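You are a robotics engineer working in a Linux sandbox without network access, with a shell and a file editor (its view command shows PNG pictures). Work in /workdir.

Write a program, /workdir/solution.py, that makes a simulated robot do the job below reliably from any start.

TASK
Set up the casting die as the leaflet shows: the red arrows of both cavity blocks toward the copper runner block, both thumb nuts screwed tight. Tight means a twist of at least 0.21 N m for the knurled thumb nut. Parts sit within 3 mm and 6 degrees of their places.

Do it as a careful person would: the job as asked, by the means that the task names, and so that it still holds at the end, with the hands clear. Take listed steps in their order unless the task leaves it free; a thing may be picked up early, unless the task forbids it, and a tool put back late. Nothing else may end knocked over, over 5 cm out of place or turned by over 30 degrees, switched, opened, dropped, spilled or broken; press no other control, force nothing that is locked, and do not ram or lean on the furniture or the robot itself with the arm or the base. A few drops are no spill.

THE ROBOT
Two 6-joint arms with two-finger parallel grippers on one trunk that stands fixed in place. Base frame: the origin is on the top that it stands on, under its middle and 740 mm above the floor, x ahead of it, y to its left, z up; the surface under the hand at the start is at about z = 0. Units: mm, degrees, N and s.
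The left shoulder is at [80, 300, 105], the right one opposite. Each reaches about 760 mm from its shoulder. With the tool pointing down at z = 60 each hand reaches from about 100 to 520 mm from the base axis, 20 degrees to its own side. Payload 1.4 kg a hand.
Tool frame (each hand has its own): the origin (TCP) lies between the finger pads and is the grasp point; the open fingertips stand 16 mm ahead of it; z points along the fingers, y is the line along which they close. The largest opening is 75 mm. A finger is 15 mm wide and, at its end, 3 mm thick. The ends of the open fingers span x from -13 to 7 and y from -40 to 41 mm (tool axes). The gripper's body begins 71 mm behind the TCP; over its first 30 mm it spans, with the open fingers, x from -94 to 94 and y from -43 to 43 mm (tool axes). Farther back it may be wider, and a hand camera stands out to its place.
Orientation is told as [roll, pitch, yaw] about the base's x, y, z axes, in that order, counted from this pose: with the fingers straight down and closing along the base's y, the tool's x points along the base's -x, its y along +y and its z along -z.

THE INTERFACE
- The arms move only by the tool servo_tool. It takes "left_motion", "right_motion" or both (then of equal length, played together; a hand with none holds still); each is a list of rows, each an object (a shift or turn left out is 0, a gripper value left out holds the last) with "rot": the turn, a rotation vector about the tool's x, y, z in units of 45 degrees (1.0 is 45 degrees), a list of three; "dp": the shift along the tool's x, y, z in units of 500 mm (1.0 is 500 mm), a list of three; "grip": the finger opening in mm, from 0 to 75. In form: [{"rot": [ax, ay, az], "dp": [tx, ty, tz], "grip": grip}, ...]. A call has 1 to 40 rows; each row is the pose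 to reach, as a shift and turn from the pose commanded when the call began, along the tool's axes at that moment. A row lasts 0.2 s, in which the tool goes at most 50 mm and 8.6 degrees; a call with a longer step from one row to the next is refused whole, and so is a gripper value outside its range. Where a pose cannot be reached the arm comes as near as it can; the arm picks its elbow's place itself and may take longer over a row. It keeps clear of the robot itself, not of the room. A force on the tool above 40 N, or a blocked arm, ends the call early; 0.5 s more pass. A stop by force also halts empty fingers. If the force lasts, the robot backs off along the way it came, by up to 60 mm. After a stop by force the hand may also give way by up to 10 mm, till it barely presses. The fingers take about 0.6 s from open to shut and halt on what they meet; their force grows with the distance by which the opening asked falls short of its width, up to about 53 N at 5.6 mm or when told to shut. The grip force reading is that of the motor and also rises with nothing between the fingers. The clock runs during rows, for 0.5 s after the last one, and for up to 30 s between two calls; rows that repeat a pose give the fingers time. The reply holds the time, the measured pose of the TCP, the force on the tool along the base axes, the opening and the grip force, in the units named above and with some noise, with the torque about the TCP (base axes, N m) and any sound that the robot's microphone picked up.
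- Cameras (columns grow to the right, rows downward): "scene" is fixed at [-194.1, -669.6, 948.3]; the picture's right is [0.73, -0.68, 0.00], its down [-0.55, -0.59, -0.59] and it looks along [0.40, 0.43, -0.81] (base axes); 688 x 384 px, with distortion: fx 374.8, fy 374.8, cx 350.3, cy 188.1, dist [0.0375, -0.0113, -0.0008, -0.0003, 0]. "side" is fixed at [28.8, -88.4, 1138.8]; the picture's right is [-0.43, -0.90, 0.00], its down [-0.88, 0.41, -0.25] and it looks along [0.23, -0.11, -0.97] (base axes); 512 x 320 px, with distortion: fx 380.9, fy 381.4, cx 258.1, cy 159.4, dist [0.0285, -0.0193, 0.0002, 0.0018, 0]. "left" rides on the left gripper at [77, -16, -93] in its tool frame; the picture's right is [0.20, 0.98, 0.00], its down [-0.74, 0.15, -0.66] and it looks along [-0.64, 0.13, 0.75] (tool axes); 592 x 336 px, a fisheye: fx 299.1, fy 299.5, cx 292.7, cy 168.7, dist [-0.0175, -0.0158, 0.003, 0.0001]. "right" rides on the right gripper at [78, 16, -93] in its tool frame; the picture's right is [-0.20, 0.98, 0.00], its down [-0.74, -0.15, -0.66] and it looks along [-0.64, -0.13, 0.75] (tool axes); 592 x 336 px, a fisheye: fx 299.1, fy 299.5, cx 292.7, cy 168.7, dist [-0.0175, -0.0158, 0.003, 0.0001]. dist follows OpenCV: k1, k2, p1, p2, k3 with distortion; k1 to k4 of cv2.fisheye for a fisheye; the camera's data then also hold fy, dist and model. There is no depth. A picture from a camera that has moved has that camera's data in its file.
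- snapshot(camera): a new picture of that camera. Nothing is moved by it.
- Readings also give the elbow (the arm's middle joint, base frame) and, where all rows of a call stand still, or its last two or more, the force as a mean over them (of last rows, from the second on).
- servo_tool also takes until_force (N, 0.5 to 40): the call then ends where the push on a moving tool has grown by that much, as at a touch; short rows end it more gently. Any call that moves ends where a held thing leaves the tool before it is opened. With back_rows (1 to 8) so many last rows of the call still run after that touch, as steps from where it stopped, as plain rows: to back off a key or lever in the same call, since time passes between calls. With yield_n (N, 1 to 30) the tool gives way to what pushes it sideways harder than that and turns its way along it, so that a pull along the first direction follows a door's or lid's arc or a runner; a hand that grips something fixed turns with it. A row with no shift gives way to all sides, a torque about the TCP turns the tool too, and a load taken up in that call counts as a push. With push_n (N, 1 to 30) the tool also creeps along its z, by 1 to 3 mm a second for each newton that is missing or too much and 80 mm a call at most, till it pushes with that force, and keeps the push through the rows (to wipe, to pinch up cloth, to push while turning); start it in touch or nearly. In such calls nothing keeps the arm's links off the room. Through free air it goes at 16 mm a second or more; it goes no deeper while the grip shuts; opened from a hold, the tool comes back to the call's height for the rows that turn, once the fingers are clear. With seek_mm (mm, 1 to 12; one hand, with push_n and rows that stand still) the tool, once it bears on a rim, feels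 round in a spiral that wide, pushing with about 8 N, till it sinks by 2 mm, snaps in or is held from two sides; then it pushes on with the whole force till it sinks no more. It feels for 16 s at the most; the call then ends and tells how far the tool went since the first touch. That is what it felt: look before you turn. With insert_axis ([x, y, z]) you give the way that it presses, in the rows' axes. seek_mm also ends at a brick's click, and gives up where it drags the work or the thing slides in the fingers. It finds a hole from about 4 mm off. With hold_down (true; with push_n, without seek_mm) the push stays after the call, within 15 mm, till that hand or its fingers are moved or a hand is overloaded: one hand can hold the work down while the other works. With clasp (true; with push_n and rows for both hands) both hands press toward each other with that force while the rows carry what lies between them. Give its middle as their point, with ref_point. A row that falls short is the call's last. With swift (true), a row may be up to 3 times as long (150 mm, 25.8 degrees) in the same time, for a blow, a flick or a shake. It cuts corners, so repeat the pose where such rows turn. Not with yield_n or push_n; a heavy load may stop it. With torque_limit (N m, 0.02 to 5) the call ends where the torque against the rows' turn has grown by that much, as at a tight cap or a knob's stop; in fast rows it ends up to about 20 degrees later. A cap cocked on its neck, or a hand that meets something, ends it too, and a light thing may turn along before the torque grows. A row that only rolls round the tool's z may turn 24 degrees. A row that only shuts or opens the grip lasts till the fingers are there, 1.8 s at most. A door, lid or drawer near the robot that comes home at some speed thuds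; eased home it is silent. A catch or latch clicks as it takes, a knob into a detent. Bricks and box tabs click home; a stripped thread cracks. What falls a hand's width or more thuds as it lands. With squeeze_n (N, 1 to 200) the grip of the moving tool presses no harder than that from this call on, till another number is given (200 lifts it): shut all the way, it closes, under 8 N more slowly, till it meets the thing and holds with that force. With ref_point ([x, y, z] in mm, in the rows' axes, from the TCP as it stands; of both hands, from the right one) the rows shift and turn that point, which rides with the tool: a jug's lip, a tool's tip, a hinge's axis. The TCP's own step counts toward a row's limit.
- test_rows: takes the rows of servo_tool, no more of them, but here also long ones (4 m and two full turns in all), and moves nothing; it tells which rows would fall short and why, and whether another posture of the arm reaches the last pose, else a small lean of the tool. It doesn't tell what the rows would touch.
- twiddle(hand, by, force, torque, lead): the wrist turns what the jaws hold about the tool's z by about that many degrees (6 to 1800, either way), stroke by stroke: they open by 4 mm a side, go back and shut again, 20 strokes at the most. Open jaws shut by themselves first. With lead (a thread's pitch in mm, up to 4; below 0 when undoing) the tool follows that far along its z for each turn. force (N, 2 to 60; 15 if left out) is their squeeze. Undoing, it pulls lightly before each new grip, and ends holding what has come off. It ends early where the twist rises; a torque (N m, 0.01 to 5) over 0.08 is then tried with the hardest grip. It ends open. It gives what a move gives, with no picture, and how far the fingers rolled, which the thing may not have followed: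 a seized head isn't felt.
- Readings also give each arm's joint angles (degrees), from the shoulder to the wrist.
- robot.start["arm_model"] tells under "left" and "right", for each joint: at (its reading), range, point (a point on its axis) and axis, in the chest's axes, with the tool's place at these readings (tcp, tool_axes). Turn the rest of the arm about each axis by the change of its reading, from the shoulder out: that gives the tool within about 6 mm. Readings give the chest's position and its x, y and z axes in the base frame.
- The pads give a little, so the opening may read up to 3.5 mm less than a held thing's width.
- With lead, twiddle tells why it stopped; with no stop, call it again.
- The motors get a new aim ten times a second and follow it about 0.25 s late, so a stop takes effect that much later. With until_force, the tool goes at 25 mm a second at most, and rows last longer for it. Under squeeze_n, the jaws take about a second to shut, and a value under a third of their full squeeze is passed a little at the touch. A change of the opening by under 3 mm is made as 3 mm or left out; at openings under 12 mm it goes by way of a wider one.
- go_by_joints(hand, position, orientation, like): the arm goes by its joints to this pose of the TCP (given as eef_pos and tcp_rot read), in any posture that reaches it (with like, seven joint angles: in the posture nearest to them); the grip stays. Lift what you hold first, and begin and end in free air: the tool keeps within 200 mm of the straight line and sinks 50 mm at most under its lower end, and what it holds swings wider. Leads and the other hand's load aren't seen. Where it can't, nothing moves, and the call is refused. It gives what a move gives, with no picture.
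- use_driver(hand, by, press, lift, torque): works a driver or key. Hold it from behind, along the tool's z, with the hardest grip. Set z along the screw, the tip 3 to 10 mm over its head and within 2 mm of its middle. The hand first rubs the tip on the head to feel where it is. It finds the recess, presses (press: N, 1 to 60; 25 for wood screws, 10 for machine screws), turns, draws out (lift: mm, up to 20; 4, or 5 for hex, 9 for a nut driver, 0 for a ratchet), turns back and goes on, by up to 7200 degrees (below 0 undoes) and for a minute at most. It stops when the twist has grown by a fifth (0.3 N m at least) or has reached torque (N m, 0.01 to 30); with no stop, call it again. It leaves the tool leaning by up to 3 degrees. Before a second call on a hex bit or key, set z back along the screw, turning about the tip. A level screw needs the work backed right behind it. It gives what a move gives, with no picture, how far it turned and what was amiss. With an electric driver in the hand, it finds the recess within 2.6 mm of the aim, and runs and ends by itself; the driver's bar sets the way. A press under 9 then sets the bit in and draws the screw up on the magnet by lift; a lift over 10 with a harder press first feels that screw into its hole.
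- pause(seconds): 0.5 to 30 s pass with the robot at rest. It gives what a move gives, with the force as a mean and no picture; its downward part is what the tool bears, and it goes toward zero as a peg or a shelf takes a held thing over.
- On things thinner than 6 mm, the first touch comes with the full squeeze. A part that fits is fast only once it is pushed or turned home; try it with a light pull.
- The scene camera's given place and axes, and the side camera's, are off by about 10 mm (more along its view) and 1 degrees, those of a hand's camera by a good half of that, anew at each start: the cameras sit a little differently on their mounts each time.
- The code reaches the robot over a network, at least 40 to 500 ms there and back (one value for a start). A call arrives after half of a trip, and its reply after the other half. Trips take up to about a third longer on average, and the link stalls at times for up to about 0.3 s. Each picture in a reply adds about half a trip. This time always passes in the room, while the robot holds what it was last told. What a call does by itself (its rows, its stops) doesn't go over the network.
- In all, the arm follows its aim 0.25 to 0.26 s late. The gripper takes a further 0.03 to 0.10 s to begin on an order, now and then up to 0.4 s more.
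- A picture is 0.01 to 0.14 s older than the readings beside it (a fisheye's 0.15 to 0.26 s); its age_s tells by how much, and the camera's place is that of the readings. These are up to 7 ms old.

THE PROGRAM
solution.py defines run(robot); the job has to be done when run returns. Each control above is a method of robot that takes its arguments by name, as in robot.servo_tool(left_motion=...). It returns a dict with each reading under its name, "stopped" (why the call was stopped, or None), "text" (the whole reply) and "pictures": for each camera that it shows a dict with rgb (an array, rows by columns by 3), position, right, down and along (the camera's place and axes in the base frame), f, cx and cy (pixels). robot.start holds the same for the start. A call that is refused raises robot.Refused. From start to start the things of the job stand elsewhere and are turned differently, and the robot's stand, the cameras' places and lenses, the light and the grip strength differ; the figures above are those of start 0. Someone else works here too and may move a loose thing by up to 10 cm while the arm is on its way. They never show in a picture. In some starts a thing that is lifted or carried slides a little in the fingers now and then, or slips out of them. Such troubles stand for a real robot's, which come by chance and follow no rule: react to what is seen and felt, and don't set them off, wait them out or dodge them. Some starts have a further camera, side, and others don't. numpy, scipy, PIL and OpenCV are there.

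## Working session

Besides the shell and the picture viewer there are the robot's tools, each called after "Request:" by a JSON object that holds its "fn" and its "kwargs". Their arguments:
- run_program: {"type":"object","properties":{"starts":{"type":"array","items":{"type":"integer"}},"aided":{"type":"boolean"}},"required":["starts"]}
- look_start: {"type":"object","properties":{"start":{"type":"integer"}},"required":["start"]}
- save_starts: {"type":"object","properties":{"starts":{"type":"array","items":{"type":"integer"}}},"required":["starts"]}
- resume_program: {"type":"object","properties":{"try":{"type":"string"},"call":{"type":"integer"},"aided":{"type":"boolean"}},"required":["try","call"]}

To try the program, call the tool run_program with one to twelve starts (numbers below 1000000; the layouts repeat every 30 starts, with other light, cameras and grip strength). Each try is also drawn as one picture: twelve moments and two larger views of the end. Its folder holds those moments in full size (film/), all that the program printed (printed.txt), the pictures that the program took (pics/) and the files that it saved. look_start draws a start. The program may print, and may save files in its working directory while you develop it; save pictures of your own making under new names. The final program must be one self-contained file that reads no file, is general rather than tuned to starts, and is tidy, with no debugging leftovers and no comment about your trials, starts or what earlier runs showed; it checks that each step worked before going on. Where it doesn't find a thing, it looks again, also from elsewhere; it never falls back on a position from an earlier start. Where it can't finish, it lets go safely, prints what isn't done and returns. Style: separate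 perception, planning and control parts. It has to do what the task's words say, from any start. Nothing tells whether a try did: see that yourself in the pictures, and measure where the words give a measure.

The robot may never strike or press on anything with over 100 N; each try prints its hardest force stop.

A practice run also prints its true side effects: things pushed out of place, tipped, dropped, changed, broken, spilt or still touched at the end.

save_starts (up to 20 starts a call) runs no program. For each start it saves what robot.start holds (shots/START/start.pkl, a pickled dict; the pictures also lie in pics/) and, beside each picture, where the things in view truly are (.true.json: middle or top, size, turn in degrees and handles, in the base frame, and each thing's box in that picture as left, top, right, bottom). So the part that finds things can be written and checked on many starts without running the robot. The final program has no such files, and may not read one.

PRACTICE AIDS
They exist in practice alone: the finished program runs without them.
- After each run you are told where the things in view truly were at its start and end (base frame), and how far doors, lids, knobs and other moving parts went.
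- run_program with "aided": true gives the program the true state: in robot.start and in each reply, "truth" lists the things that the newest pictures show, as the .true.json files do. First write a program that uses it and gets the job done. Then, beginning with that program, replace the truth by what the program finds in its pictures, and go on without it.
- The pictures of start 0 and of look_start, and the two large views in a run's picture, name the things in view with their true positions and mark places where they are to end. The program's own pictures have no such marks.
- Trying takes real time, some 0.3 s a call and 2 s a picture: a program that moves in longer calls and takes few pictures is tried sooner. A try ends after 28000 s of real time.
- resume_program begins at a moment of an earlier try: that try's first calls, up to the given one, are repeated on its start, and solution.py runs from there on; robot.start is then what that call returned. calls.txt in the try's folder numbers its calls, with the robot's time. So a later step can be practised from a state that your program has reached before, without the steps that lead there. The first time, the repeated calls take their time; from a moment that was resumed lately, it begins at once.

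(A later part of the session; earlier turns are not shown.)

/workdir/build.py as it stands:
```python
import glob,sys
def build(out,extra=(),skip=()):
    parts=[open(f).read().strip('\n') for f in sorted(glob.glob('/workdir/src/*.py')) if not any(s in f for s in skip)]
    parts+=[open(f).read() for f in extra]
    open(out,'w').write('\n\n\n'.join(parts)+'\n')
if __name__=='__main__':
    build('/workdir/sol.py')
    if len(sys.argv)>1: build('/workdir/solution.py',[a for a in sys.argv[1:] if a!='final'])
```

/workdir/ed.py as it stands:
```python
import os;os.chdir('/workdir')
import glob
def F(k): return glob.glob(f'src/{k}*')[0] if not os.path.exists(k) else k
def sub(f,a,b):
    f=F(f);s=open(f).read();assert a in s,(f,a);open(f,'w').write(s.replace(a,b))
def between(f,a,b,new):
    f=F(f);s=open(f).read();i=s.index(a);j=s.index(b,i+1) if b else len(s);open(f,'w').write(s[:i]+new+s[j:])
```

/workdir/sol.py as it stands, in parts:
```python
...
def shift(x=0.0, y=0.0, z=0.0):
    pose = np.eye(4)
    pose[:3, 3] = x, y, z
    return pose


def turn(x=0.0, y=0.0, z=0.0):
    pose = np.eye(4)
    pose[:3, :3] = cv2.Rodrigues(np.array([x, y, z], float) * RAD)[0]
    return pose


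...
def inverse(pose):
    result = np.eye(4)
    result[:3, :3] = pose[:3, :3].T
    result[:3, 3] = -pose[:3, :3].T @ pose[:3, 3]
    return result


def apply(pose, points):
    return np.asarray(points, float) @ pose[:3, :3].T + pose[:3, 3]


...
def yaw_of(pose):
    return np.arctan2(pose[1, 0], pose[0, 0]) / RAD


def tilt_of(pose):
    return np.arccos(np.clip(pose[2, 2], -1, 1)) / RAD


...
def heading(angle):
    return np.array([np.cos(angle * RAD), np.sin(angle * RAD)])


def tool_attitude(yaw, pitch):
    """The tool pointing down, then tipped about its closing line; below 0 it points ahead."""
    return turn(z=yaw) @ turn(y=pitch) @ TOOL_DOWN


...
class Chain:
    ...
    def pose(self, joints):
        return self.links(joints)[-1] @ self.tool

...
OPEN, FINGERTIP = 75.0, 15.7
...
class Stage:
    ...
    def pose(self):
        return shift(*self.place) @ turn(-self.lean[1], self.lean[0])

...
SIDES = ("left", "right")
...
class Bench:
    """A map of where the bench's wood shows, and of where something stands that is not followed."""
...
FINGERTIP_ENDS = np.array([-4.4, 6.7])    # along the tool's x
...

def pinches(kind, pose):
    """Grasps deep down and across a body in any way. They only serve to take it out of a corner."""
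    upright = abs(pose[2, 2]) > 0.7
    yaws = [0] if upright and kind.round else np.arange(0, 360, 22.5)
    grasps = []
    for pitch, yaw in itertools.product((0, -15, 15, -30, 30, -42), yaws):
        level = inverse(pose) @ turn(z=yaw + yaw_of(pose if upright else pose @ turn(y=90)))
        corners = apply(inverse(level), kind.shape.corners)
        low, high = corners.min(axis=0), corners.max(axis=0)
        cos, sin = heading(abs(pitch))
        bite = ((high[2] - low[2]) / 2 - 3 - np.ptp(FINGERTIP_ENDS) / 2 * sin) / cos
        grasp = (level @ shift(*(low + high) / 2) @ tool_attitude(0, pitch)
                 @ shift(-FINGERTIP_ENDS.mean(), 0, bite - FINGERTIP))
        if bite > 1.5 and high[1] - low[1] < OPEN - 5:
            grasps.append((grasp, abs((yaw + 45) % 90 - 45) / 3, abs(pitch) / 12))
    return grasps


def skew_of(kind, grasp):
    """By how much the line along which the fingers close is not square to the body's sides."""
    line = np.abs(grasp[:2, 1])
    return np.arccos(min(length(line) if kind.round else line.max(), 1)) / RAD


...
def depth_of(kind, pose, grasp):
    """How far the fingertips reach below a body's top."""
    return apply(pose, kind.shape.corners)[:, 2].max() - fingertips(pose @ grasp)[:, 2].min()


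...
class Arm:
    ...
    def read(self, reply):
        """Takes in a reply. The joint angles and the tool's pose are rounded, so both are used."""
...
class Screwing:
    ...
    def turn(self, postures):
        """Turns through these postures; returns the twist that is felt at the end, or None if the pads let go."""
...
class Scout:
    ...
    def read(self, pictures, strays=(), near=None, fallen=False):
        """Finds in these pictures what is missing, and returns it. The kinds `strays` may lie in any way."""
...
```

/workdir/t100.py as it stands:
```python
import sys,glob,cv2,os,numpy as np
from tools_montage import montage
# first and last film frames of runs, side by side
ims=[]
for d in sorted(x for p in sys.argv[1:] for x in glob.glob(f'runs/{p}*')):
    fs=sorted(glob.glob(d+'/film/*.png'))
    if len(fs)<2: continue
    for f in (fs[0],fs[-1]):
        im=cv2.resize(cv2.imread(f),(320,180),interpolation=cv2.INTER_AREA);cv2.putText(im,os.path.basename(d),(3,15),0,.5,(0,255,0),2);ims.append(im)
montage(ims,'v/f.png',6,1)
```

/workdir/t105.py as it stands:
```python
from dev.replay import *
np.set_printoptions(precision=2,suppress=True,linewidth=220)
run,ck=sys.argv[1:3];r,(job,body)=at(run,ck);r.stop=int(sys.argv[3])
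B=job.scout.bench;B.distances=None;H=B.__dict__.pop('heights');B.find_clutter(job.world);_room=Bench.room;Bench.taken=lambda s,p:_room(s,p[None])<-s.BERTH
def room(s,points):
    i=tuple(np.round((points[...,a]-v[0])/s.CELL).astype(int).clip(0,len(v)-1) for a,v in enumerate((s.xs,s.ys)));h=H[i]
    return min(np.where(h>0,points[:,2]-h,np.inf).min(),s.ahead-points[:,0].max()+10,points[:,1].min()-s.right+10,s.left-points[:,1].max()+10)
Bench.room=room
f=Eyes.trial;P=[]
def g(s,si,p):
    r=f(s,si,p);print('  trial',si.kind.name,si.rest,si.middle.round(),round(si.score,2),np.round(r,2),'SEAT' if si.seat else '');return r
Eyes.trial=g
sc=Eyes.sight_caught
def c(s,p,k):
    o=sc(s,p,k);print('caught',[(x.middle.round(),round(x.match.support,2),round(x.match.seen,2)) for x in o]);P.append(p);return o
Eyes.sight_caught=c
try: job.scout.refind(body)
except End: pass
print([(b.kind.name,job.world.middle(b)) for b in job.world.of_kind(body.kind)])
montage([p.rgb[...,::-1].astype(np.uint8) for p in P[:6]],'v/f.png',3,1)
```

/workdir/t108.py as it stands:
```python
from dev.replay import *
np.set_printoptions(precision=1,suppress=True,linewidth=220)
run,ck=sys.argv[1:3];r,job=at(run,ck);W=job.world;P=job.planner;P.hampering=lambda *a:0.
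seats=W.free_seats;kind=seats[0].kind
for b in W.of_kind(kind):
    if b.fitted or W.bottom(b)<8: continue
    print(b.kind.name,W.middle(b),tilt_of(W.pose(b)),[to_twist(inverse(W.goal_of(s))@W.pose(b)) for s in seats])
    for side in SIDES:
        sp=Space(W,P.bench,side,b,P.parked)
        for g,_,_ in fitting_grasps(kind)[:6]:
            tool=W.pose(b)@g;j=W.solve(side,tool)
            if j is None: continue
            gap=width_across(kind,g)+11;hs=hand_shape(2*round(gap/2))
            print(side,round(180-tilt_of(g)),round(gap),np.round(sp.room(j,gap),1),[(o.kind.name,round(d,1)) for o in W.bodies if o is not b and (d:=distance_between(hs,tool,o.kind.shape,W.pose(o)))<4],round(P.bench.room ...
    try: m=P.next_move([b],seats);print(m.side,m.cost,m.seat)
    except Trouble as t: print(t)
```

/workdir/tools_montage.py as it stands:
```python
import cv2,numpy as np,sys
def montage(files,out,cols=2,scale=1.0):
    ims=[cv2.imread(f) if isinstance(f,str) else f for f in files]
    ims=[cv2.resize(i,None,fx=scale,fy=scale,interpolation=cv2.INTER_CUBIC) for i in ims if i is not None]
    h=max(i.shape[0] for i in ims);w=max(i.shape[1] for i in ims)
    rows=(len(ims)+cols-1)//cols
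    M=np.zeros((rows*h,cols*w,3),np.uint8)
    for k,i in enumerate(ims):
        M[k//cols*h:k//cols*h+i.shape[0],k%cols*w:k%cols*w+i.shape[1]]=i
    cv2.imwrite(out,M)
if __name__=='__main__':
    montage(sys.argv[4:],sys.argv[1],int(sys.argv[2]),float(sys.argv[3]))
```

```bash
cd /workdir; export OMP_NUM_THREADS=1; python3 t100.py 054; grep -E "Trouble|DROP" runs/054_start280/printed.txt | cut -c1-110; grep -E "TAKE|TROUBLE|READ|PUT" runs/054_start276/trace.txt | sed -n '8,50p' | cut -c1-150
```

```text
DROP copper runner block lift
Trouble: the copper runner block slipped out of the hand
Trouble: the left arm fell short of a pose
Trouble: the left arm fell short of a pose
Trouble: the right arm fell short of a pose
DROP sprue bush lane
Trouble: the sprue bush slipped out of the hand
DROP pouring cone hover
Trouble: the pouring cone slipped out of the hand
Trouble: the right arm was stopped: stopped in row 2 (right hand): the held thing left the tool; the commanded
274 TAKE cavity block right pitch 10 tilt 0  cost 9.7 6.5 seat [447.5 -193.8 0.0]
588 TAKE cavity block left pitch 10 tilt 0  cost 13.8 3.4 relay [139.6 122.7 -0.1]
  625 PUT True [290.0 280.0 0.0] 0
644 TAKE cavity block left pitch 0 tilt 0  cost 8.3 5.1 seat [290.9 282.8 -0.0]
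794 TAKE slot core left pitch 0 tilt 0  cost 10.5 7.7 seat [190.5 -34.6 0.2]
857 TAKE slot core left pitch 20 tilt 0  cost 14.1 9.8 seat [533.5 326.6 0.0]
989 TAKE cover block right pitch 10 tilt 0  cost 8.7 4.8 seat [273.3 -163.8 -0.0]
1038 TAKE cover block left pitch 10 tilt 0  cost 11.4 4.5 seat [175.9 248.7 0.1]
1059 TROUBLE the cover block slipped out of the hand
  1066 READ 3 True []
  1072 READ 3 True []
  1092 READ 10 True [('cover block', '[203.9 186.4 7.0]', 4)]
  1108 READ 3 True [('cover block', '[204.8 188.9 6.1]', 0)]
1347 TAKE cover block left pitch 10 tilt 0  cost 21.8 3.8 relay [204.8 188.9 0.1]
1372 TROUBLE the left hand doesn't get to the cover block
1405 TAKE cover block left pitch 10 tilt 0  cost 24.0 3.7 relay [204.9 188.5 -0.0]
1429 TROUBLE the left hand doesn't get to the cover block
1454 TAKE cover block left pitch 20 tilt 0  cost 25.0 4.4 relay [204.8 188.6 -0.0]
  1482 PUT True [150.0 30.0 0.0] 0
1484 TAKE cover block left pitch 0 tilt 0  cost 6.8 4.1 seat [150.7 30.9 -0.0]
1613 TAKE guide pillar right pitch 0 tilt 0  cost 5.4 3.4 seat [247.1 -401.2 4.1]
1641 TROUBLE the guide pillar slipped out of the hand
  1649 READ 3 True [('guide pillar', '[330.5 -51.6 21.7]', 89)]
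1680 TAKE pouring cone right pitch 10 tilt 0  cost 6.7 2.9 relay [408.6 -8.8 12.1]
  1703 PUT True [160.0 20.0 0.0] 0
1831 TAKE guide pillar right pitch 90 tilt 90 ASKEW cost 29.7 3.9 relay [335.2 -82.7 17.9]
1838 TROUBLE the fingers closed to 0.0 mm on the guide pillar
  1846 READ 3 True []
  1853 READ 3 True []
  1868 READ 7 True []
  1889 READ 10 True []
  1923 READ 10 True []
  1963 READ 13 True [('guide pillar', '[606.0 388.4 5.0]', 90)]
  1969 READ 3 True []
1980 TAKE guide pillar right pitch 0 tilt 1  cost 5.4 3.4 seat [296.3 -396.0 3.6]
2110 TROUBLE the guide pillar doesn't go in
  2119 PUT False [410.0 -110.0 0.0] 0
  2125 READ 3 True []
  2132 READ 3 True []
  2147 READ 7 True [('guide pillar', '[292.4 -68.8 35.5]', 5)]
  2168 READ 10 True []
  2199 READ 10 True [('guide pillar', '[411.4 -130.6 5.0]', 90)]
  2205 READ 3 True [('guide pillar', '[415.2 -130.4 6.3]', 82)]
```

View /workdir/v/f.png

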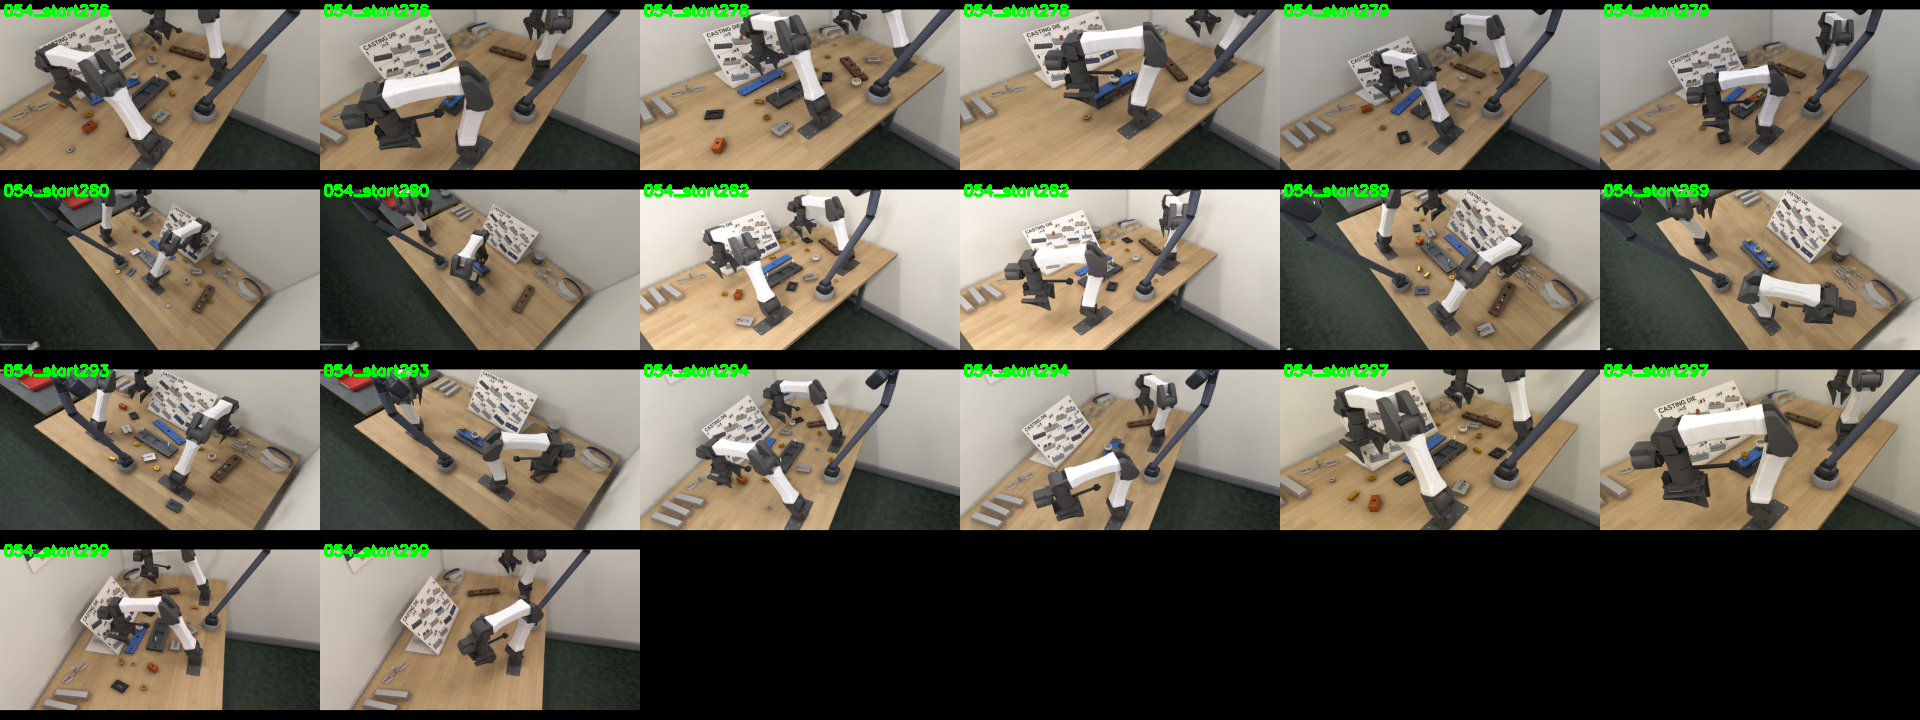

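```bash
cd /workdir; export OMP_NUM_THREADS=1; python3 - <<'E'
from ed import *
between('52','def pinches','def skew_of','''def pinches(kind, pose):
    """Grasps across a body in any way, deep down or, up on the die, at its top too. They take it out of a corner."""
    upright = abs(pose[2, 2]) > 0.7
    yaws = [0] if upright and kind.round else np.arange(0, 360, 22.5)
    shares = (1, 0.6) if apply(pose, kind.shape.corners)[:, 2].min() > 8 else (1,)
    grasps = []
    for share, pitch, yaw in itertools.product(shares, (0, -15, 15, -30, 30, -42), yaws):
        level = inverse(pose) @ turn(z=yaw + yaw_of(pose if upright else pose @ turn(y=90)))
        corners = apply(inverse(level), kind.shape.corners)
        low, high = corners.min(axis=0), corners.max(axis=0)
        low[2] = high[2] - share * (high[2] - low[2])
        cos, sin = heading(abs(pitch))
        bite = ((high[2] - low[2]) / 2 - 3 - np.ptp(FINGERTIP_ENDS) / 2 * sin) / cos
        grasp = (level @ shift(*(low + high) / 2) @ tool_attitude(0, pitch)
                 @ shift(-FINGERTIP_ENDS.mean(), 0, bite - FINGERTIP))
        if bite > 1.5 and high[1] - low[1] < OPEN - 5:
            grasps.append((grasp, abs((yaw + 45) % 90 - 45) / 3 + 5 * (1 - share), abs(pitch) / 12))
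    return grasps


''')
s=open('t108.py').read()
s=s.replace("for side in SIDES:","for side in ():").replace("print(m.side,m.cost,m.seat)","print(m.side,m.cost,m.seat,'width',m.width,'skew',skew_of(kind,m.grasp),'depth',depth_of(kind,W.pose(b),m.grasp),'tilt',tilt_of(W.pose(b)@m.grasp),'goal',tilt_of(m.goal))")
open('t108.py','w').write(s)
s=open('t105.py').read()
s=s.replace("B=job.scout.bench;B.distances=None;H=","B=job.scout.bench;NEW='heights' not in B.__dict__\nif not NEW: B.distances=None;H=").replace("Bench.room=room","if not NEW: Bench.room=room")
open('t105.py','w').write(s)
E
python3 build.py; (time python3 t108.py 054_start279 939) 2>&1 | grep -v "^$\|user\|sys" & (python3 t108.py 054_start282 1441; grep -A2 "DROP thick" runs/054_start278/trace.txt; grep READ runs/054_start278/trace.txt | tail -12 | head -2;  ls runs/054_start278 | grep ck_r); wait
```

```text
slot core [290.1  94.4  44.1] 67.50340740598952 [array([  0.7,  -3.5,  12.4, -14.6,  98.2, 148.6]), array([98.3,  3.5, 12.4, 66.8,  9.9, -1.3])]
left 13.059396124281799 None width 39.66925696829409 skew 9.14788777229856 depth 12.741978335626413 tilt 165.0 goal 0.0
slot core [282.5  86.2  44.3] 24.45592154278041 [array([ 101.8,    2.4,    7.5,   14.5,   34. , -170.1]), array([ -2.8,  -2.4,   7.5, -22.6,   9.6,   6. ])]
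right 14.99243500221084 None width 40.10031862675201 skew 10.518924922195179 depth 14.408409390013766 tilt 149.99999999999994 goal 0.0
real	0m4.268s
2194 DROP thick washer hover [278.1 332.0 105.4]
2196 TROUBLE the thick washer slipped out of the hand
  2214 READ 3 True []
  2259 READ 4 True []
  2300 READ 13 True [('thick washer', '[278.8 333.6 90.0]', 29)]
ck_r134.pkl
ck_r1813.pkl
ck_r2199.pkl
ck_r366.pkl
```

```bash
cd /workdir; export OMP_NUM_THREADS=1; python3 build.py final; python3 lint.py | grep -v foreign; awk 'length>120' solution.py | wc -l; grep -nE "open\(|pickle|truth|_wrap|print\(" solution.py; python3 -c "
import solution;print(solution.run)"; rm -rf src_055; cp -r src src_055; cp solution.py /tmp/final_055.py; diff /tmp/final_052.py solution.py | grep -c '^[<>]'
```

```text
undefined set()
unused {'run'}
attrs never read set()
long 0 lines 3263
0
3132:                print(f"Trouble: {caught}")
3258:            print(f"Stopped: {trouble}")
3260:        print("Not done: " + ", ".join(job.undone()))
3263:        print(f"The die is set up; the nuts took {twists} N m.")
<function run at 0x7f10d4f0e2a0>
108
```

Request:
{"fn": "run_program", "kwargs": {"starts": [1024,1025,1026,1027,1028,1029,1030,1031,1032,1033,1034,1043]}}

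```text
start 1024: the program ran to its end; ended at 3557 s after 2476 calls; force stops 0; side effects: none; picture: runs/055_start1024/film.png
truly, at the start (base frame, mm): copper runner block middle [188.0, 178.0, 19.0], turned -38.0 degrees; cavity block middle [324.0, 128.0, 10.0], turned 73.0 degrees; slot core middle [190.0, -60.0, 10.0], turned 144.0 degrees; cover block middle [242.0, 32.0, 6.0], turned -173.0 degrees; thick washer middle [166.0, 41.0, 6.0], turned 162.0 degrees; cavity block middle [393.0, -682.0, 10.0], turned 142.0 degrees; slot core middle [110.0, -154.0, 10.0], turned 140.0 degrees; cover block middle [143.0, -434.0, 6.0], turned -133.0 degrees; thick washer middle [111.0, -558.0, 6.0], turned 93.0 degrees; guide pillar middle [232.0, -567.0, 35.0], turned -91.0 degrees; guide pillar middle [282.0, -567.0, 35.0], turned -91.0 degrees; clamp plate middle [436.0, -173.0, 6.0], turned -88.0 degrees; sprue bush middle [395.0, -518.0, 12.0], turned 0.0 degrees; pouring cone middle [464.0, -279.0, 30.0], turned -109.0 degrees; knurled thumb nut middle [365.0, -199.0, 7.0], turned 173.0 degrees; knurled thumb nut middle [427.0, -403.0, 7.0], turned -70.0 degrees
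truly, at the end (base frame, mm): copper runner block middle [285.0, -160.0, 29.0], turned -90.0 degrees; cavity block middle [285.0, -210.0, 26.0], turned 90.0 degrees; slot core middle [285.0, -111.0, 38.0], turned 90.0 degrees; cover block middle [285.0, -111.0, 42.0], turned -90.0 degrees; thick washer middle [285.0, -63.0, 66.0], turned 149.0 degrees; cavity block middle [285.0, -111.0, 26.0], turned -90.0 degrees; slot core middle [285.0, -210.0, 38.0], turned 90.0 degrees; cover block middle [285.0, -210.0, 42.0], turned 90.0 degrees; thick washer middle [285.0, -257.0, 66.0], turned -120.0 degrees; guide pillar middle [285.0, -40.0, 37.0], turned 45.0 degrees; guide pillar middle [285.0, -280.0, 37.0], turned -179.0 degrees; clamp plate middle [285.0, -159.0, 54.0], turned -90.0 degrees; sprue bush middle [284.0, -160.0, 60.0], turned 122.0 degrees; pouring cone middle [285.0, -160.0, 82.0], turned 178.0 degrees; knurled thumb nut middle [285.0, -257.0, 79.0], turned 179.0 degrees; knurled thumb nut middle [285.0, -63.0, 79.0], turned 3.0 degrees
Trouble: the cavity block slipped out of the hand
Trouble: the pouring cone slipped out of the hand
The die is set up; the nuts took 0.50 and 0.41 N m.

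start 1025: the program ran to its end; ended at 2839 s after 2136 calls; force stops 0; side effects: none; picture: runs/055_start1025/film.png
truly, at the start (base frame, mm): copper runner block middle [428.0, 117.0, 19.0], turned 116.0 degrees; cavity block middle [179.0, 68.0, 10.0], turned 162.0 degrees; slot core middle [159.0, -185.0, 10.0], turned 132.0 degrees; cover block middle [125.0, -95.0, 6.0], turned -10.0 degrees; thick washer middle [381.0, 4.0, 6.0], turned 153.0 degrees; cavity block middle [345.0, -487.0, 10.0], turned -38.0 degrees; slot core middle [430.0, -505.0, 10.0], turned 73.0 degrees; cover block middle [215.0, -773.0, 6.0], turned -61.0 degrees; thick washer middle [144.0, -387.0, 6.0], turned 106.0 degrees; guide pillar middle [245.0, -665.0, 35.0], turned -90.0 degrees; guide pillar middle [295.0, -665.0, 35.0], turned -90.0 degrees; clamp plate middle [413.0, -231.0, 6.0], turned -84.0 degrees; sprue bush middle [392.0, -739.0, 12.0], turned 68.0 degrees; pouring cone middle [143.0, -579.0, 18.0], turned -57.0 degrees; knurled thumb nut middle [251.0, -69.0, 7.0], turned -111.0 degrees; knurled thumb nut middle [124.0, -505.0, 7.0], turned -23.0 degrees
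truly, at the end (base frame, mm): copper runner block middle [285.0, -260.0, 29.0], turned -90.0 degrees; cavity block middle [285.0, -211.0, 26.0], turned -90.0 degrees; slot core middle [284.0, -309.0, 38.0], turned 90.0 degrees; cover block middle [285.0, -210.0, 42.0], turned 90.0 degrees; thick washer middle [285.0, -163.0, 66.0], turned -86.0 degrees; cavity block middle [285.0, -309.0, 26.0], turned 90.0 degrees; slot core middle [285.0, -210.0, 38.0], turned -90.0 degrees; cover block middle [284.0, -308.0, 42.0], turned -90.0 degrees; thick washer middle [285.0, -357.0, 66.0], turned 45.0 degrees; guide pillar middle [285.0, -140.0, 37.0], turned 132.0 degrees; guide pillar middle [285.0, -380.0, 37.0], turned -14.0 degrees; clamp plate middle [284.0, -259.0, 54.0], turned -90.0 degrees; sprue bush middle [284.0, -260.0, 60.0], turned 69.0 degrees; pouring cone middle [284.0, -260.0, 82.0], turned 18.0 degrees; knurled thumb nut middle [285.0, -357.0, 79.0], turned 110.0 degrees; knurled thumb nut middle [285.0, -163.0, 79.0], turned 66.0 degrees
Trouble: the sprue bush isn't where it was
Trouble: the thumb nut isn't where it was
The die is set up; the nuts took 0.65 and 0.65 N m.

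start 1026: the program ran to its end; ended at 3616 s after 2095 calls; force stops 0; side effects: none; picture: runs/055_start1026/film.png
truly, at the start (base frame, mm): copper runner block middle [344.0, 334.0, 19.0], turned -2.0 degrees; cavity block middle [143.0, 120.0, 10.0], turned 85.0 degrees; slot core middle [547.0, 302.0, 10.0], turned 1.0 degrees; cover block middle [186.0, 244.0, 6.0], turned 108.0 degrees; thick washer middle [325.0, 449.0, 6.0], turned -119.0 degrees; cavity block middle [437.0, -224.0, 10.0], turned -39.0 degrees; slot core middle [185.0, -40.0, 10.0], turned -36.0 degrees; cover block middle [261.0, -173.0, 6.0], turned -28.0 degrees; thick washer middle [354.0, -217.0, 6.0], turned 162.0 degrees; guide pillar middle [222.0, -409.0, 35.0], turned -86.0 degrees; guide pillar middle [272.0, -405.0, 35.0], turned -86.0 degrees; clamp plate middle [428.0, 95.0, 6.0], turned -107.0 degrees; sprue bush middle [503.0, -334.0, 12.0], turned -23.0 degrees; pouring cone middle [404.0, -26.0, 30.0], turned -164.0 degrees; knurled thumb nut middle [408.0, 282.0, 7.0], turned 128.0 degrees; knurled thumb nut middle [155.0, -228.0, 7.0], turned -177.0 degrees
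truly, at the end (base frame, mm): copper runner block middle [286.0, 38.0, 29.0], turned -90.0 degrees; cavity block middle [286.0, 87.0, 26.0], turned -90.0 degrees; slot core middle [285.0, -11.0, 38.0], turned -90.0 degrees; cover block middle [285.0, 88.0, 42.0], turned 90.0 degrees; thick washer middle [286.0, 135.0, 66.0], turned 172.0 degrees; cavity block middle [286.0, -12.0, 26.0], turned 90.0 degrees; slot core middle [286.0, 88.0, 38.0], turned 90.0 degrees; cover block middle [285.0, -11.0, 42.0], turned 90.0 degrees; clamp plate middle [286.0, 37.0, 54.0], turned -90.0 degrees; sprue bush middle [286.0, 38.0, 60.0], turned 35.0 degrees; pouring cone middle [286.0, 38.0, 82.0], turned -132.0 degrees; knurled thumb nut middle [285.0, 135.0, 79.0], turned 55.0 degrees; knurled thumb nut middle [286.0, -59.0, 79.0], turned 103.0 degrees; wooden pin stand middle [306.0, -403.0, 11.0], turned -86.0 degrees; die bolster middle [286.0, 38.0, 45.0], turned -90.0 degrees; trial shot middle [567.0, -390.0, 25.0], turned -98.0 degrees
The die is set up; the nuts took 0.33 and 0.35 N m.

start 1027: the program ran to its end; ended at 3214 s after 2510 calls; force stops 0; side effects: none; picture: runs/055_start1027/film.png
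truly, at the start (base frame, mm): copper runner block middle [466.0, 620.0, 19.0], turned -101.0 degrees; cavity block middle [235.0, 670.0, 10.0], turned 12.0 degrees; slot core middle [143.0, 542.0, 10.0], turned 34.0 degrees; cover block middle [384.0, 433.0, 6.0], turned -11.0 degrees; thick washer middle [122.0, 399.0, 6.0], turned 163.0 degrees; cavity block middle [349.0, 41.0, 10.0], turned -178.0 degrees; slot core middle [102.0, 102.0, 10.0], turned -88.0 degrees; cover block middle [377.0, -216.0, 6.0], turned -135.0 degrees; thick washer middle [144.0, -257.0, 6.0], turned 21.0 degrees; guide pillar middle [232.0, -35.0, 35.0], turned -89.0 degrees; guide pillar middle [282.0, -35.0, 35.0], turned -89.0 degrees; clamp plate middle [412.0, 250.0, 6.0], turned -97.0 degrees; sprue bush middle [458.0, -85.0, 12.0], turned 95.0 degrees; pouring cone middle [145.0, -146.0, 18.0], turned 76.0 degrees; knurled thumb nut middle [349.0, 589.0, 7.0], turned 85.0 degrees; knurled thumb nut middle [212.0, -105.0, 7.0], turned -151.0 degrees
truly, at the end (base frame, mm): copper runner block middle [285.0, 240.0, 29.0], turned 90.0 degrees; cavity block middle [285.0, 289.0, 26.0], turned -90.0 degrees; slot core middle [285.0, 289.0, 38.0], turned -90.0 degrees; cover block middle [285.0, 289.0, 42.0], turned -90.0 degrees; thick washer middle [285.0, 143.0, 66.0], turned -169.0 degrees; cavity block middle [285.0, 190.0, 26.0], turned 90.0 degrees; slot core middle [285.0, 190.0, 38.0], turned -90.0 degrees; cover block middle [286.0, 190.0, 42.0], turned -90.0 degrees; thick washer middle [285.0, 337.0, 66.0], turned 106.0 degrees; guide pillar middle [285.0, 360.0, 37.0], turned 123.0 degrees; guide pillar middle [285.0, 120.0, 37.0], turned 135.0 degrees; clamp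 plate middle [284.0, 240.0, 54.0], turned -90.0 degrees; sprue bush middle [284.0, 240.0, 60.0], turned -161.0 degrees; pouring cone middle [285.0, 240.0, 82.0], turned 31.0 degrees; knurled thumb nut middle [285.0, 337.0, 79.0], turned 11.0 degrees; knurled thumb nut middle [285.0, 143.0, 79.0], turned -39.0 degrees
Trouble: the cover block slipped out of the hand
The die is set up; the nuts took 0.40 and 0.49 N m.

start 1028: the program ran to its end; ended at 2912 s after 2695 calls; force stops 0; side effects: none; picture: runs/055_start1028/film.png
truly, at the start (base frame, mm): copper runner block middle [216.0, 659.0, 19.0], turned 43.0 degrees; cavity block middle [132.0, 441.0, 10.0], turned -85.0 degrees; slot core middle [332.0, 409.0, 10.0], turned 35.0 degrees; cover block middle [395.0, 591.0, 6.0], turned -127.0 degrees; thick washer middle [181.0, 169.0, 6.0], turned 0.0 degrees; cavity block middle [207.0, -254.0, 10.0], turned 48.0 degrees; slot core middle [360.0, 42.0, 10.0], turned -143.0 degrees; cover block middle [269.0, 44.0, 6.0], turned -50.0 degrees; thick washer middle [481.0, -251.0, 6.0], turned -38.0 degrees; guide pillar middle [148.0, -69.0, 35.0], turned -115.0 degrees; guide pillar middle [193.0, -90.0, 35.0], turned -115.0 degrees; clamp plate middle [454.0, 304.0, 6.0], turned -86.0 degrees; sprue bush middle [421.0, 203.0, 12.0], turned 86.0 degrees; pouring cone middle [125.0, -4.0, 18.0], turned -128.0 degrees; knurled thumb nut middle [229.0, 443.0, 7.0], turned 143.0 degrees; knurled thumb nut middle [408.0, -108.0, 7.0], turned 111.0 degrees
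truly, at the end (base frame, mm): copper runner block middle [285.0, 240.0, 29.0], turned -90.0 degrees; cavity block middle [285.0, 290.0, 26.0], turned -90.0 degrees; slot core middle [284.0, 191.0, 38.0], turned -90.0 degrees; cover block middle [285.0, 290.0, 42.0], turned 90.0 degrees; thick washer middle [285.0, 337.0, 66.0], turned 180.0 degrees; cavity block middle [285.0, 191.0, 26.0], turned 90.0 degrees; slot core middle [285.0, 290.0, 38.0], turned -90.0 degrees; cover block middle [284.0, 191.0, 42.0], turned -90.0 degrees; thick washer middle [284.0, 143.0, 66.0], turned 16.0 degrees; guide pillar middle [285.0, 120.0, 37.0], turned -75.0 degrees; guide pillar middle [285.0, 360.0, 37.0], turned -75.0 degrees; clamp plate middle [284.0, 239.0, 54.0], turned 90.0 degrees; sprue bush middle [285.0, 240.0, 60.0], turned 176.0 degrees; pouring cone middle [285.0, 240.0, 82.0], turned -66.0 degrees; knurled thumb nut middle [285.0, 337.0, 79.0], turned 90.0 degrees; knurled thumb nut middle [285.0, 143.0, 79.0], turned 130.0 degrees
Trouble: the pouring cone isn't where it was
The die is set up; the nuts took 0.49 and 0.34 N m.

start 1029: the program ran to its end; ended at 4641 s after 3269 calls; force stops 0; side effects: none; picture: runs/055_start1029/film.png
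truly, at the start (base frame, mm): copper runner block middle [519.0, 413.0, 19.0], turned 158.0 degrees; cavity block middle [174.0, 228.0, 10.0], turned -89.0 degrees; slot core middle [489.0, 278.0, 10.0], turned 91.0 degrees; cover block middle [221.0, 425.0, 6.0], turned 151.0 degrees; thick washer middle [123.0, 385.0, 6.0], turned -154.0 degrees; cavity block middle [163.0, 39.0, 10.0], turned -162.0 degrees; slot core middle [189.0, -365.0, 10.0], turned 3.0 degrees; cover block middle [522.0, -138.0, 6.0], turned -109.0 degrees; thick washer middle [153.0, -108.0, 6.0], turned -167.0 degrees; guide pillar middle [245.0, -265.0, 35.0], turned -90.0 degrees; guide pillar middle [295.0, -265.0, 35.0], turned -90.0 degrees; clamp plate middle [410.0, 206.0, 6.0], turned -80.0 degrees; sprue bush middle [476.0, -257.0, 12.0], turned 155.0 degrees; pouring cone middle [304.0, -159.0, 18.0], turned 110.0 degrees; knurled thumb nut middle [348.0, 447.0, 7.0], turned 152.0 degrees; knurled thumb nut middle [62.0, -95.0, 7.0], turned -35.0 degrees
truly, at the end (base frame, mm): copper runner block middle [285.0, 140.0, 29.0], turned -90.0 degrees; cavity block middle [285.0, 189.0, 26.0], turned -90.0 degrees; slot core middle [285.0, 188.0, 38.0], turned 90.0 degrees; cover block middle [285.0, 188.0, 42.0], turned 90.0 degrees; thick washer middle [285.0, 238.0, 66.0], turned -124.0 degrees; cavity block middle [285.0, 90.0, 26.0], turned 90.0 degrees; slot core middle [284.0, 90.0, 38.0], turned -90.0 degrees; cover block middle [284.0, 90.0, 42.0], turned -90.0 degrees; thick washer middle [285.0, 43.0, 66.0], turned 136.0 degrees; guide pillar middle [285.0, 20.0, 37.0], turned -165.0 degrees; guide pillar middle [285.0, 260.0, 37.0], turned 30.0 degrees; clamp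 plate middle [284.0, 140.0, 54.0], turned -90.0 degrees; sprue bush middle [284.0, 140.0, 60.0], turned -102.0 degrees; pouring cone middle [284.0, 140.0, 82.0], turned 94.0 degrees; knurled thumb nut middle [285.0, 237.0, 79.0], turned 43.0 degrees; knurled thumb nut middle [285.0, 43.0, 79.0], turned 180.0 degrees
Trouble: the slot core slipped out of the hand
The die is set up; the nuts took 0.33 and 0.52 N m.

start 1030: the program ran to its end; ended at 3281 s after 3696 calls; force stops 0; side effects: none; picture: runs/055_start1030/film.png
truly, at the start (base frame, mm): copper runner block middle [296.0, 239.0, 19.0], turned 153.0 degrees; cavity block middle [145.0, 23.0, 10.0], turned 178.0 degrees; slot core middle [1.0, 225.0, 10.0], turned -59.0 degrees; cover block middle [349.0, 131.0, 6.0], turned 3.0 degrees; thick washer middle [215.0, 11.0, 6.0], turned -87.0 degrees; cavity block middle [369.0, -429.0, 10.0], turned 135.0 degrees; slot core middle [384.0, -300.0, 10.0], turned 82.0 degrees; cover block middle [8.0, -112.0, 6.0], turned 19.0 degrees; thick washer middle [28.0, -499.0, 6.0], turned 48.0 degrees; guide pillar middle [157.0, -630.0, 35.0], turned -76.0 degrees; guide pillar middle [206.0, -619.0, 35.0], turned -76.0 degrees; clamp plate middle [326.0, -88.0, 6.0], turned -90.0 degrees; sprue bush middle [258.0, -649.0, 12.0], turned 149.0 degrees; pouring cone middle [250.0, -441.0, 18.0], turned 82.0 degrees; knurled thumb nut middle [-63.0, -52.0, 7.0], turned 5.0 degrees; knurled thumb nut middle [310.0, -522.0, 7.0], turned -173.0 degrees
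truly, at the end (base frame, mm): copper runner block middle [185.0, -160.0, 29.0], turned -90.0 degrees; cavity block middle [185.0, -209.0, 26.0], turned 90.0 degrees; slot core middle [185.0, -110.0, 38.0], turned -90.0 degrees; cover block middle [186.0, -110.0, 42.0], turned -90.0 degrees; thick washer middle [185.0, -257.0, 66.0], turned -132.0 degrees; cavity block middle [185.0, -110.0, 26.0], turned -90.0 degrees; slot core middle [184.0, -209.0, 38.0], turned -90.0 degrees; cover block middle [184.0, -209.0, 42.0], turned -90.0 degrees; thick washer middle [185.0, -63.0, 66.0], turned -153.0 degrees; guide pillar middle [185.0, -280.0, 37.0], turned -75.0 degrees; guide pillar middle [185.0, -40.0, 37.0], turned 31.0 degrees; clamp plate middle [184.0, -160.0, 54.0], turned -90.0 degrees; sprue bush middle [185.0, -160.0, 60.0], turned -78.0 degrees; pouring cone middle [185.0, -159.0, 82.0], turned 172.0 degrees; knurled thumb nut middle [185.0, -257.0, 79.0], turned -138.0 degrees; knurled thumb nut middle [185.0, -63.0, 79.0], turned -96.0 degrees
Trouble: the left arm fell short of a pose
The die is set up; the nuts took 0.33 and 0.34 N m.

start 1031: the program ran to its end; ended at 2686 s after 2096 calls; force stops 0; side effects: none; picture: runs/055_start1031/film.png
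truly, at the start (base frame, mm): copper runner block middle [394.0, 216.0, 19.0], turned -165.0 degrees; cavity block middle [513.0, 321.0, 10.0], turned 63.0 degrees; slot core middle [213.0, 81.0, 10.0], turned 76.0 degrees; cover block middle [298.0, 317.0, 6.0], turned -167.0 degrees; thick washer middle [199.0, 268.0, 6.0], turned -87.0 degrees; cavity block middle [142.0, -114.0, 10.0], turned 67.0 degrees; slot core middle [410.0, -153.0, 10.0], turned 27.0 degrees; cover block middle [134.0, 30.0, 6.0], turned -8.0 degrees; thick washer middle [467.0, -192.0, 6.0], turned 60.0 degrees; guide pillar middle [257.0, -279.0, 35.0], turned -104.0 degrees; guide pillar middle [306.0, -291.0, 35.0], turned -104.0 degrees; clamp plate middle [415.0, 38.0, 6.0], turned -79.0 degrees; sprue bush middle [444.0, -438.0, 12.0], turned -47.0 degrees; pouring cone middle [176.0, -270.0, 18.0], turned 146.0 degrees; knurled thumb nut middle [386.0, 336.0, 7.0], turned 93.0 degrees; knurled thumb nut middle [295.0, -451.0, 7.0], turned -10.0 degrees
truly, at the end (base frame, mm): copper runner block middle [285.0, 40.0, 29.0], turned -90.0 degrees; cavity block middle [285.0, 89.0, 26.0], turned -90.0 degrees; slot core middle [285.0, 89.0, 38.0], turned 90.0 degrees; cover block middle [284.0, -8.0, 42.0], turned 90.0 degrees; thick washer middle [285.0, 136.0, 66.0], turned 136.0 degrees; cavity block middle [285.0, -9.0, 26.0], turned 90.0 degrees; slot core middle [284.0, -9.0, 38.0], turned 90.0 degrees; cover block middle [285.0, 89.0, 42.0], turned -90.0 degrees; thick washer middle [285.0, -58.0, 66.0], turned -180.0 degrees; guide pillar middle [285.0, -80.0, 37.0], turned -149.0 degrees; guide pillar middle [285.0, 160.0, 37.0], turned -103.0 degrees; clamp plate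 middle [284.0, 41.0, 54.0], turned -90.0 degrees; sprue bush middle [284.0, 41.0, 60.0], turned 85.0 degrees; pouring cone middle [284.0, 41.0, 82.0], turned -126.0 degrees; knurled thumb nut middle [285.0, 137.0, 79.0], turned 0.0 degrees; wooden pin stand middle [340.0, -299.0, 11.0], turned -104.0 degrees
The die is set up; the nuts took 0.42 and 0.32 N m.

start 1032: the program ran to its end; ended at 4298 s after 3298 calls; force stops 0; side effects: none; picture: runs/055_start1032/film.png
truly, at the start (base frame, mm): copper runner block middle [311.0, 314.0, 19.0], turned -144.0 degrees; cavity block middle [139.0, 401.0, 10.0], turned 31.0 degrees; slot core middle [464.0, -54.0, 10.0], turned 69.0 degrees; cover block middle [168.0, 69.0, 6.0], turned 119.0 degrees; thick washer middle [157.0, 210.0, 6.0], turned -168.0 degrees; cavity block middle [149.0, -56.0, 10.0], turned 62.0 degrees; slot core middle [571.0, -243.0, 10.0], turned 55.0 degrees; cover block middle [464.0, -382.0, 6.0], turned 167.0 degrees; thick washer middle [28.0, -140.0, 6.0], turned -86.0 degrees; guide pillar middle [203.0, -388.0, 35.0], turned -109.0 degrees; guide pillar middle [250.0, -404.0, 35.0], turned -109.0 degrees; clamp plate middle [397.0, -7.0, 6.0], turned -88.0 degrees; sprue bush middle [500.0, -274.0, 12.0], turned 174.0 degrees; pouring cone middle [247.0, -224.0, 18.0], turned -44.0 degrees; knurled thumb nut middle [379.0, 356.0, 7.0], turned -150.0 degrees; knurled thumb nut middle [372.0, -278.0, 7.0], turned -6.0 degrees
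truly, at the end (base frame, mm): copper runner block middle [285.0, 40.0, 29.0], turned -90.0 degrees; cavity block middle [285.0, 89.0, 26.0], turned -90.0 degrees; slot core middle [285.0, 90.0, 38.0], turned -90.0 degrees; cover block middle [285.0, 90.0, 42.0], turned 90.0 degrees; thick washer middle [285.0, -57.0, 66.0], turned -45.0 degrees; cavity block middle [285.0, -9.0, 26.0], turned 90.0 degrees; slot core middle [285.0, -9.0, 38.0], turned -90.0 degrees; cover block middle [284.0, -10.0, 42.0], turned -90.0 degrees; thick washer middle [285.0, 137.0, 66.0], turned -158.0 degrees; guide pillar middle [285.0, 160.0, 37.0], turned 90.0 degrees; clamp plate middle [284.0, 41.0, 54.0], turned -90.0 degrees; sprue bush middle [284.0, 40.0, 60.0], turned -124.0 degrees; pouring cone middle [284.0, 40.0, 82.0], turned -120.0 degrees; knurled thumb nut middle [285.0, 137.0, 79.0], turned 118.0 degrees; knurled thumb nut middle [285.0, -57.0, 79.0], turned 74.0 degrees; wooden pin stand middle [284.0, -415.0, 11.0], turned -109.0 degrees
The die is set up; the nuts took 0.42 and 0.48 N m.

start 1033: the program ran to its end; ended at 3543 s after 2635 calls; force stops 0; side effects: none; picture: runs/055_start1033/film.png
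truly, at the start (base frame, mm): copper runner block middle [282.0, 578.0, 19.0], turned 174.0 degrees; cavity block middle [118.0, 493.0, 10.0], turned -67.0 degrees; slot core middle [179.0, 183.0, 10.0], turned -86.0 degrees; cover block middle [418.0, 385.0, 6.0], turned -140.0 degrees; thick washer middle [181.0, 384.0, 6.0], turned 5.0 degrees; cavity block middle [162.0, -74.0, 10.0], turned 72.0 degrees; slot core middle [141.0, 85.0, 10.0], turned -89.0 degrees; cover block middle [252.0, -82.0, 6.0], turned 96.0 degrees; thick washer middle [382.0, 3.0, 6.0], turned -82.0 degrees; guide pillar middle [310.0, -246.0, 35.0], turned -70.0 degrees; guide pillar middle [357.0, -230.0, 35.0], turned -70.0 degrees; clamp plate middle [449.0, 158.0, 6.0], turned -96.0 degrees; sprue bush middle [284.0, -353.0, 12.0], turned -76.0 degrees; pouring cone middle [360.0, -343.0, 18.0], turned 127.0 degrees; knurled thumb nut middle [285.0, 327.0, 7.0], turned 172.0 degrees; knurled thumb nut middle [193.0, 55.0, 7.0], turned -146.0 degrees
truly, at the end (base frame, mm): copper runner block middle [285.0, 140.0, 29.0], turned 90.0 degrees; cavity block middle [285.0, 91.0, 26.0], turned 90.0 degrees; slot core middle [285.0, 189.0, 38.0], turned -90.0 degrees; cover block middle [285.0, 189.0, 42.0], turned 90.0 degrees; thick washer middle [285.0, 238.0, 66.0], turned 49.0 degrees; cavity block middle [285.0, 189.0, 26.0], turned -90.0 degrees; slot core middle [284.0, 91.0, 38.0], turned -90.0 degrees; cover block middle [284.0, 91.0, 42.0], turned 90.0 degrees; thick washer middle [285.0, 43.0, 66.0], turned 128.0 degrees; clamp plate middle [285.0, 139.0, 54.0], turned -90.0 degrees; sprue bush middle [285.0, 139.0, 60.0], turned -61.0 degrees; pouring cone middle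 [285.0, 139.0, 82.0], turned -90.0 degrees; knurled thumb nut middle [285.0, 43.0, 79.0], turned 139.0 degrees; knurled thumb nut middle [285.0, 237.0, 79.0], turned -150.0 degrees; wooden pin stand middle [390.0, -218.0, 11.0], turned -70.0 degrees; die bolster middle [285.0, 140.0, 45.0], turned -90.0 degrees
Trouble: the slot core doesn't go in
The die is set up; the nuts took 0.35 and 0.41 N m.

start 1034: the program ran to its end; ended at 2684 s after 2022 calls; force stops 0; side effects: none; picture: runs/055_start1034/film.png
truly, at the start (base frame, mm): copper runner block middle [188.0, -126.0, 19.0], turned 148.0 degrees; cavity block middle [90.0, 90.0, 10.0], turned 117.0 degrees; slot core middle [467.0, -283.0, 10.0], turned 67.0 degrees; cover block middle [210.0, 22.0, 6.0], turned 107.0 degrees; thick washer middle [212.0, -53.0, 6.0], turned -11.0 degrees; cavity block middle [272.0, -478.0, 10.0], turned 36.0 degrees; slot core middle [430.0, -454.0, 10.0], turned -145.0 degrees; cover block middle [450.0, -747.0, 6.0], turned 165.0 degrees; thick washer middle [204.0, -474.0, 6.0], turned 179.0 degrees; guide pillar middle [245.0, -665.0, 35.0], turned -90.0 degrees; clamp plate middle [393.0, -239.0, 6.0], turned -97.0 degrees; sprue bush middle [120.0, -566.0, 14.0], turned 11.0 degrees; pouring cone middle [268.0, -595.0, 18.0], turned -159.0 degrees; knurled thumb nut middle [343.0, 42.0, 7.0], turned 147.0 degrees; knurled thumb nut middle [111.0, -533.0, 7.0], turned 69.0 degrees; die bolster middle [285.0, -260.0, 45.0], turned -90.0 degrees
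truly, at the end (base frame, mm): copper runner block middle [285.0, -260.0, 29.0], turned 90.0 degrees; cavity block middle [285.0, -309.0, 26.0], turned 90.0 degrees; slot core middle [285.0, -309.0, 38.0], turned 90.0 degrees; cover block middle [285.0, -210.0, 42.0], turned 90.0 degrees; thick washer middle [285.0, -163.0, 66.0], turned -9.0 degrees; cavity block middle [285.0, -211.0, 26.0], turned -90.0 degrees; slot core middle [285.0, -210.0, 38.0], turned -90.0 degrees; cover block middle [285.0, -309.0, 42.0], turned 90.0 degrees; thick washer middle [285.0, -357.0, 66.0], turned 165.0 degrees; guide pillar middle [285.0, -140.0, 37.0], turned 60.0 degrees; guide pillar middle [285.0, -380.0, 37.0], turned 123.0 degrees; clamp plate middle [284.0, -259.0, 54.0], turned -90.0 degrees; sprue bush middle [285.0, -260.0, 60.0], turned 124.0 degrees; pouring cone middle [285.0, -260.0, 82.0], turned -55.0 degrees; knurled thumb nut middle [285.0, -357.0, 79.0], turned 135.0 degrees; knurled thumb nut middle [285.0, -163.0, 79.0], turned -150.0 degrees
Trouble: the copper runner block slipped out of the hand
Trouble: the thumb nut slipped out of the hand
The die is set up; the nuts took 0.41 and 0.49 N m.

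start 1043: the program ran to its end; ended at 3057 s after 2869 calls; force stops 0; side effects: none; picture: runs/055_start1043/film.png
truly, at the start (base frame, mm): copper runner block middle [355.0, 391.0, 19.0], turned 2.0 degrees; cavity block middle [209.0, 206.0, 10.0], turned -115.0 degrees; slot core middle [-18.0, 93.0, 10.0], turned 107.0 degrees; cover block middle [339.0, 273.0, 6.0], turned 64.0 degrees; thick washer middle [129.0, 265.0, 6.0], turned 17.0 degrees; cavity block middle [121.0, -60.0, 10.0], turned 146.0 degrees; slot core middle [367.0, -239.0, 10.0], turned 136.0 degrees; cover block middle [-34.0, -363.0, 6.0], turned 97.0 degrees; thick washer middle [524.0, -247.0, 6.0], turned 25.0 degrees; guide pillar middle [250.0, -428.0, 35.0], turned -94.0 degrees; guide pillar middle [300.0, -431.0, 35.0], turned -94.0 degrees; clamp plate middle [366.0, -3.0, 6.0], turned -102.0 degrees; sprue bush middle [146.0, -224.0, 12.0], turned 11.0 degrees; pouring cone middle [345.0, -332.0, 18.0], turned -85.0 degrees; knurled thumb nut middle [157.0, 73.0, 7.0], turned -91.0 degrees; knurled thumb nut middle [90.0, -143.0, 7.0], turned 160.0 degrees
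truly, at the end (base frame, mm): copper runner block middle [235.0, -10.0, 29.0], turned -90.0 degrees; cavity block middle [235.0, 39.0, 26.0], turned -90.0 degrees; slot core middle [235.0, 40.0, 38.0], turned 90.0 degrees; cover block middle [235.0, 40.0, 42.0], turned -90.0 degrees; thick washer middle [236.0, 87.0, 66.0], turned 0.0 degrees; cavity block middle [235.0, -60.0, 26.0], turned 90.0 degrees; slot core middle [235.0, -60.0, 38.0], turned -90.0 degrees; cover block middle [235.0, -60.0, 42.0], turned 90.0 degrees; thick washer middle [235.0, -106.0, 66.0], turned -89.0 degrees; guide pillar middle [235.0, -130.0, 37.0], turned -149.0 degrees; guide pillar middle [235.0, 110.0, 37.0], turned -30.0 degrees; clamp plate middle [234.0, -11.0, 54.0], turned -90.0 degrees; sprue bush middle [234.0, -10.0, 60.0], turned 178.0 degrees; pouring cone middle [235.0, -11.0, 82.0], turned -24.0 degrees; knurled thumb nut middle [235.0, -107.0, 79.0], turned 111.0 degrees; knurled thumb nut middle [235.0, 87.0, 79.0], turned 43.0 degrees
Trouble: the right arm fell short of a pose
Trouble: the right arm fell short of a pose
Trouble: the right arm fell short of a pose
The die is set up; the nuts took 0.41 and 0.42 N m.
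```

```bash
cd /workdir; python3 t100.py 055; cp v/f.png v/g.png; cat t99.py; for s in 1026 1031 1032 1033; do ls runs/055_start$s/pics/*.png | sed 's/.*\///' | sort -n | tail -12 | tr '\n' ' '; echo; done
```

```text
import sys,glob,cv2,os,numpy as np
from tools_montage import montage
ims=[]
for a in sys.argv[1:]:
    run,end=a.split(':')
    fs=sorted((int(os.path.basename(f).split('_')[0]),f) for f in glob.glob(f'runs/{run}/pics/*.png') if 'left' in f or 'right' in f)
    fs=[x for x in fs if x[0]<int(end)][-36::3]
    for n,f in fs:
        im=cv2.resize(cv2.imread(f),None,fx=.5,fy=.5,interpolation=cv2.INTER_AREA);cv2.putText(im,run[-4:]+' '+str(n),(3,15),0,.5,(0,255,0),2);ims.append(im)
montage(ims,'v/f.png',6,1)
2094_right.png 2107_left.png 2109_left.png 2111_left.png 2116_left.png 2125_left.png 2135_right.png 2137_right.png 2141_right.png 2152_left.png 2154_left.png 2160_left.png 
2103_left.png 2105_left.png 2110_left.png 2116_left.png 2118_left.png 2124_left.png 2134_right.png 2136_right.png 2140_right.png 2148_left.png 2150_left.png 2156_left.png 
3305_left.png 3307_left.png 3309_left.png 3318_left.png 3327_left.png 3336_left.png 3345_right.png 3347_right.png 3351_right.png 3360_left.png 3363_left.png 3369_left.png 
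2619_left.png 2621_left.png 2623_left.png 2648_left.png 2657_left.png 2666_left.png 2678_left.png 2680_left.png 2684_left.png 2692_left.png 2695_left.png 2701_left.png 
```

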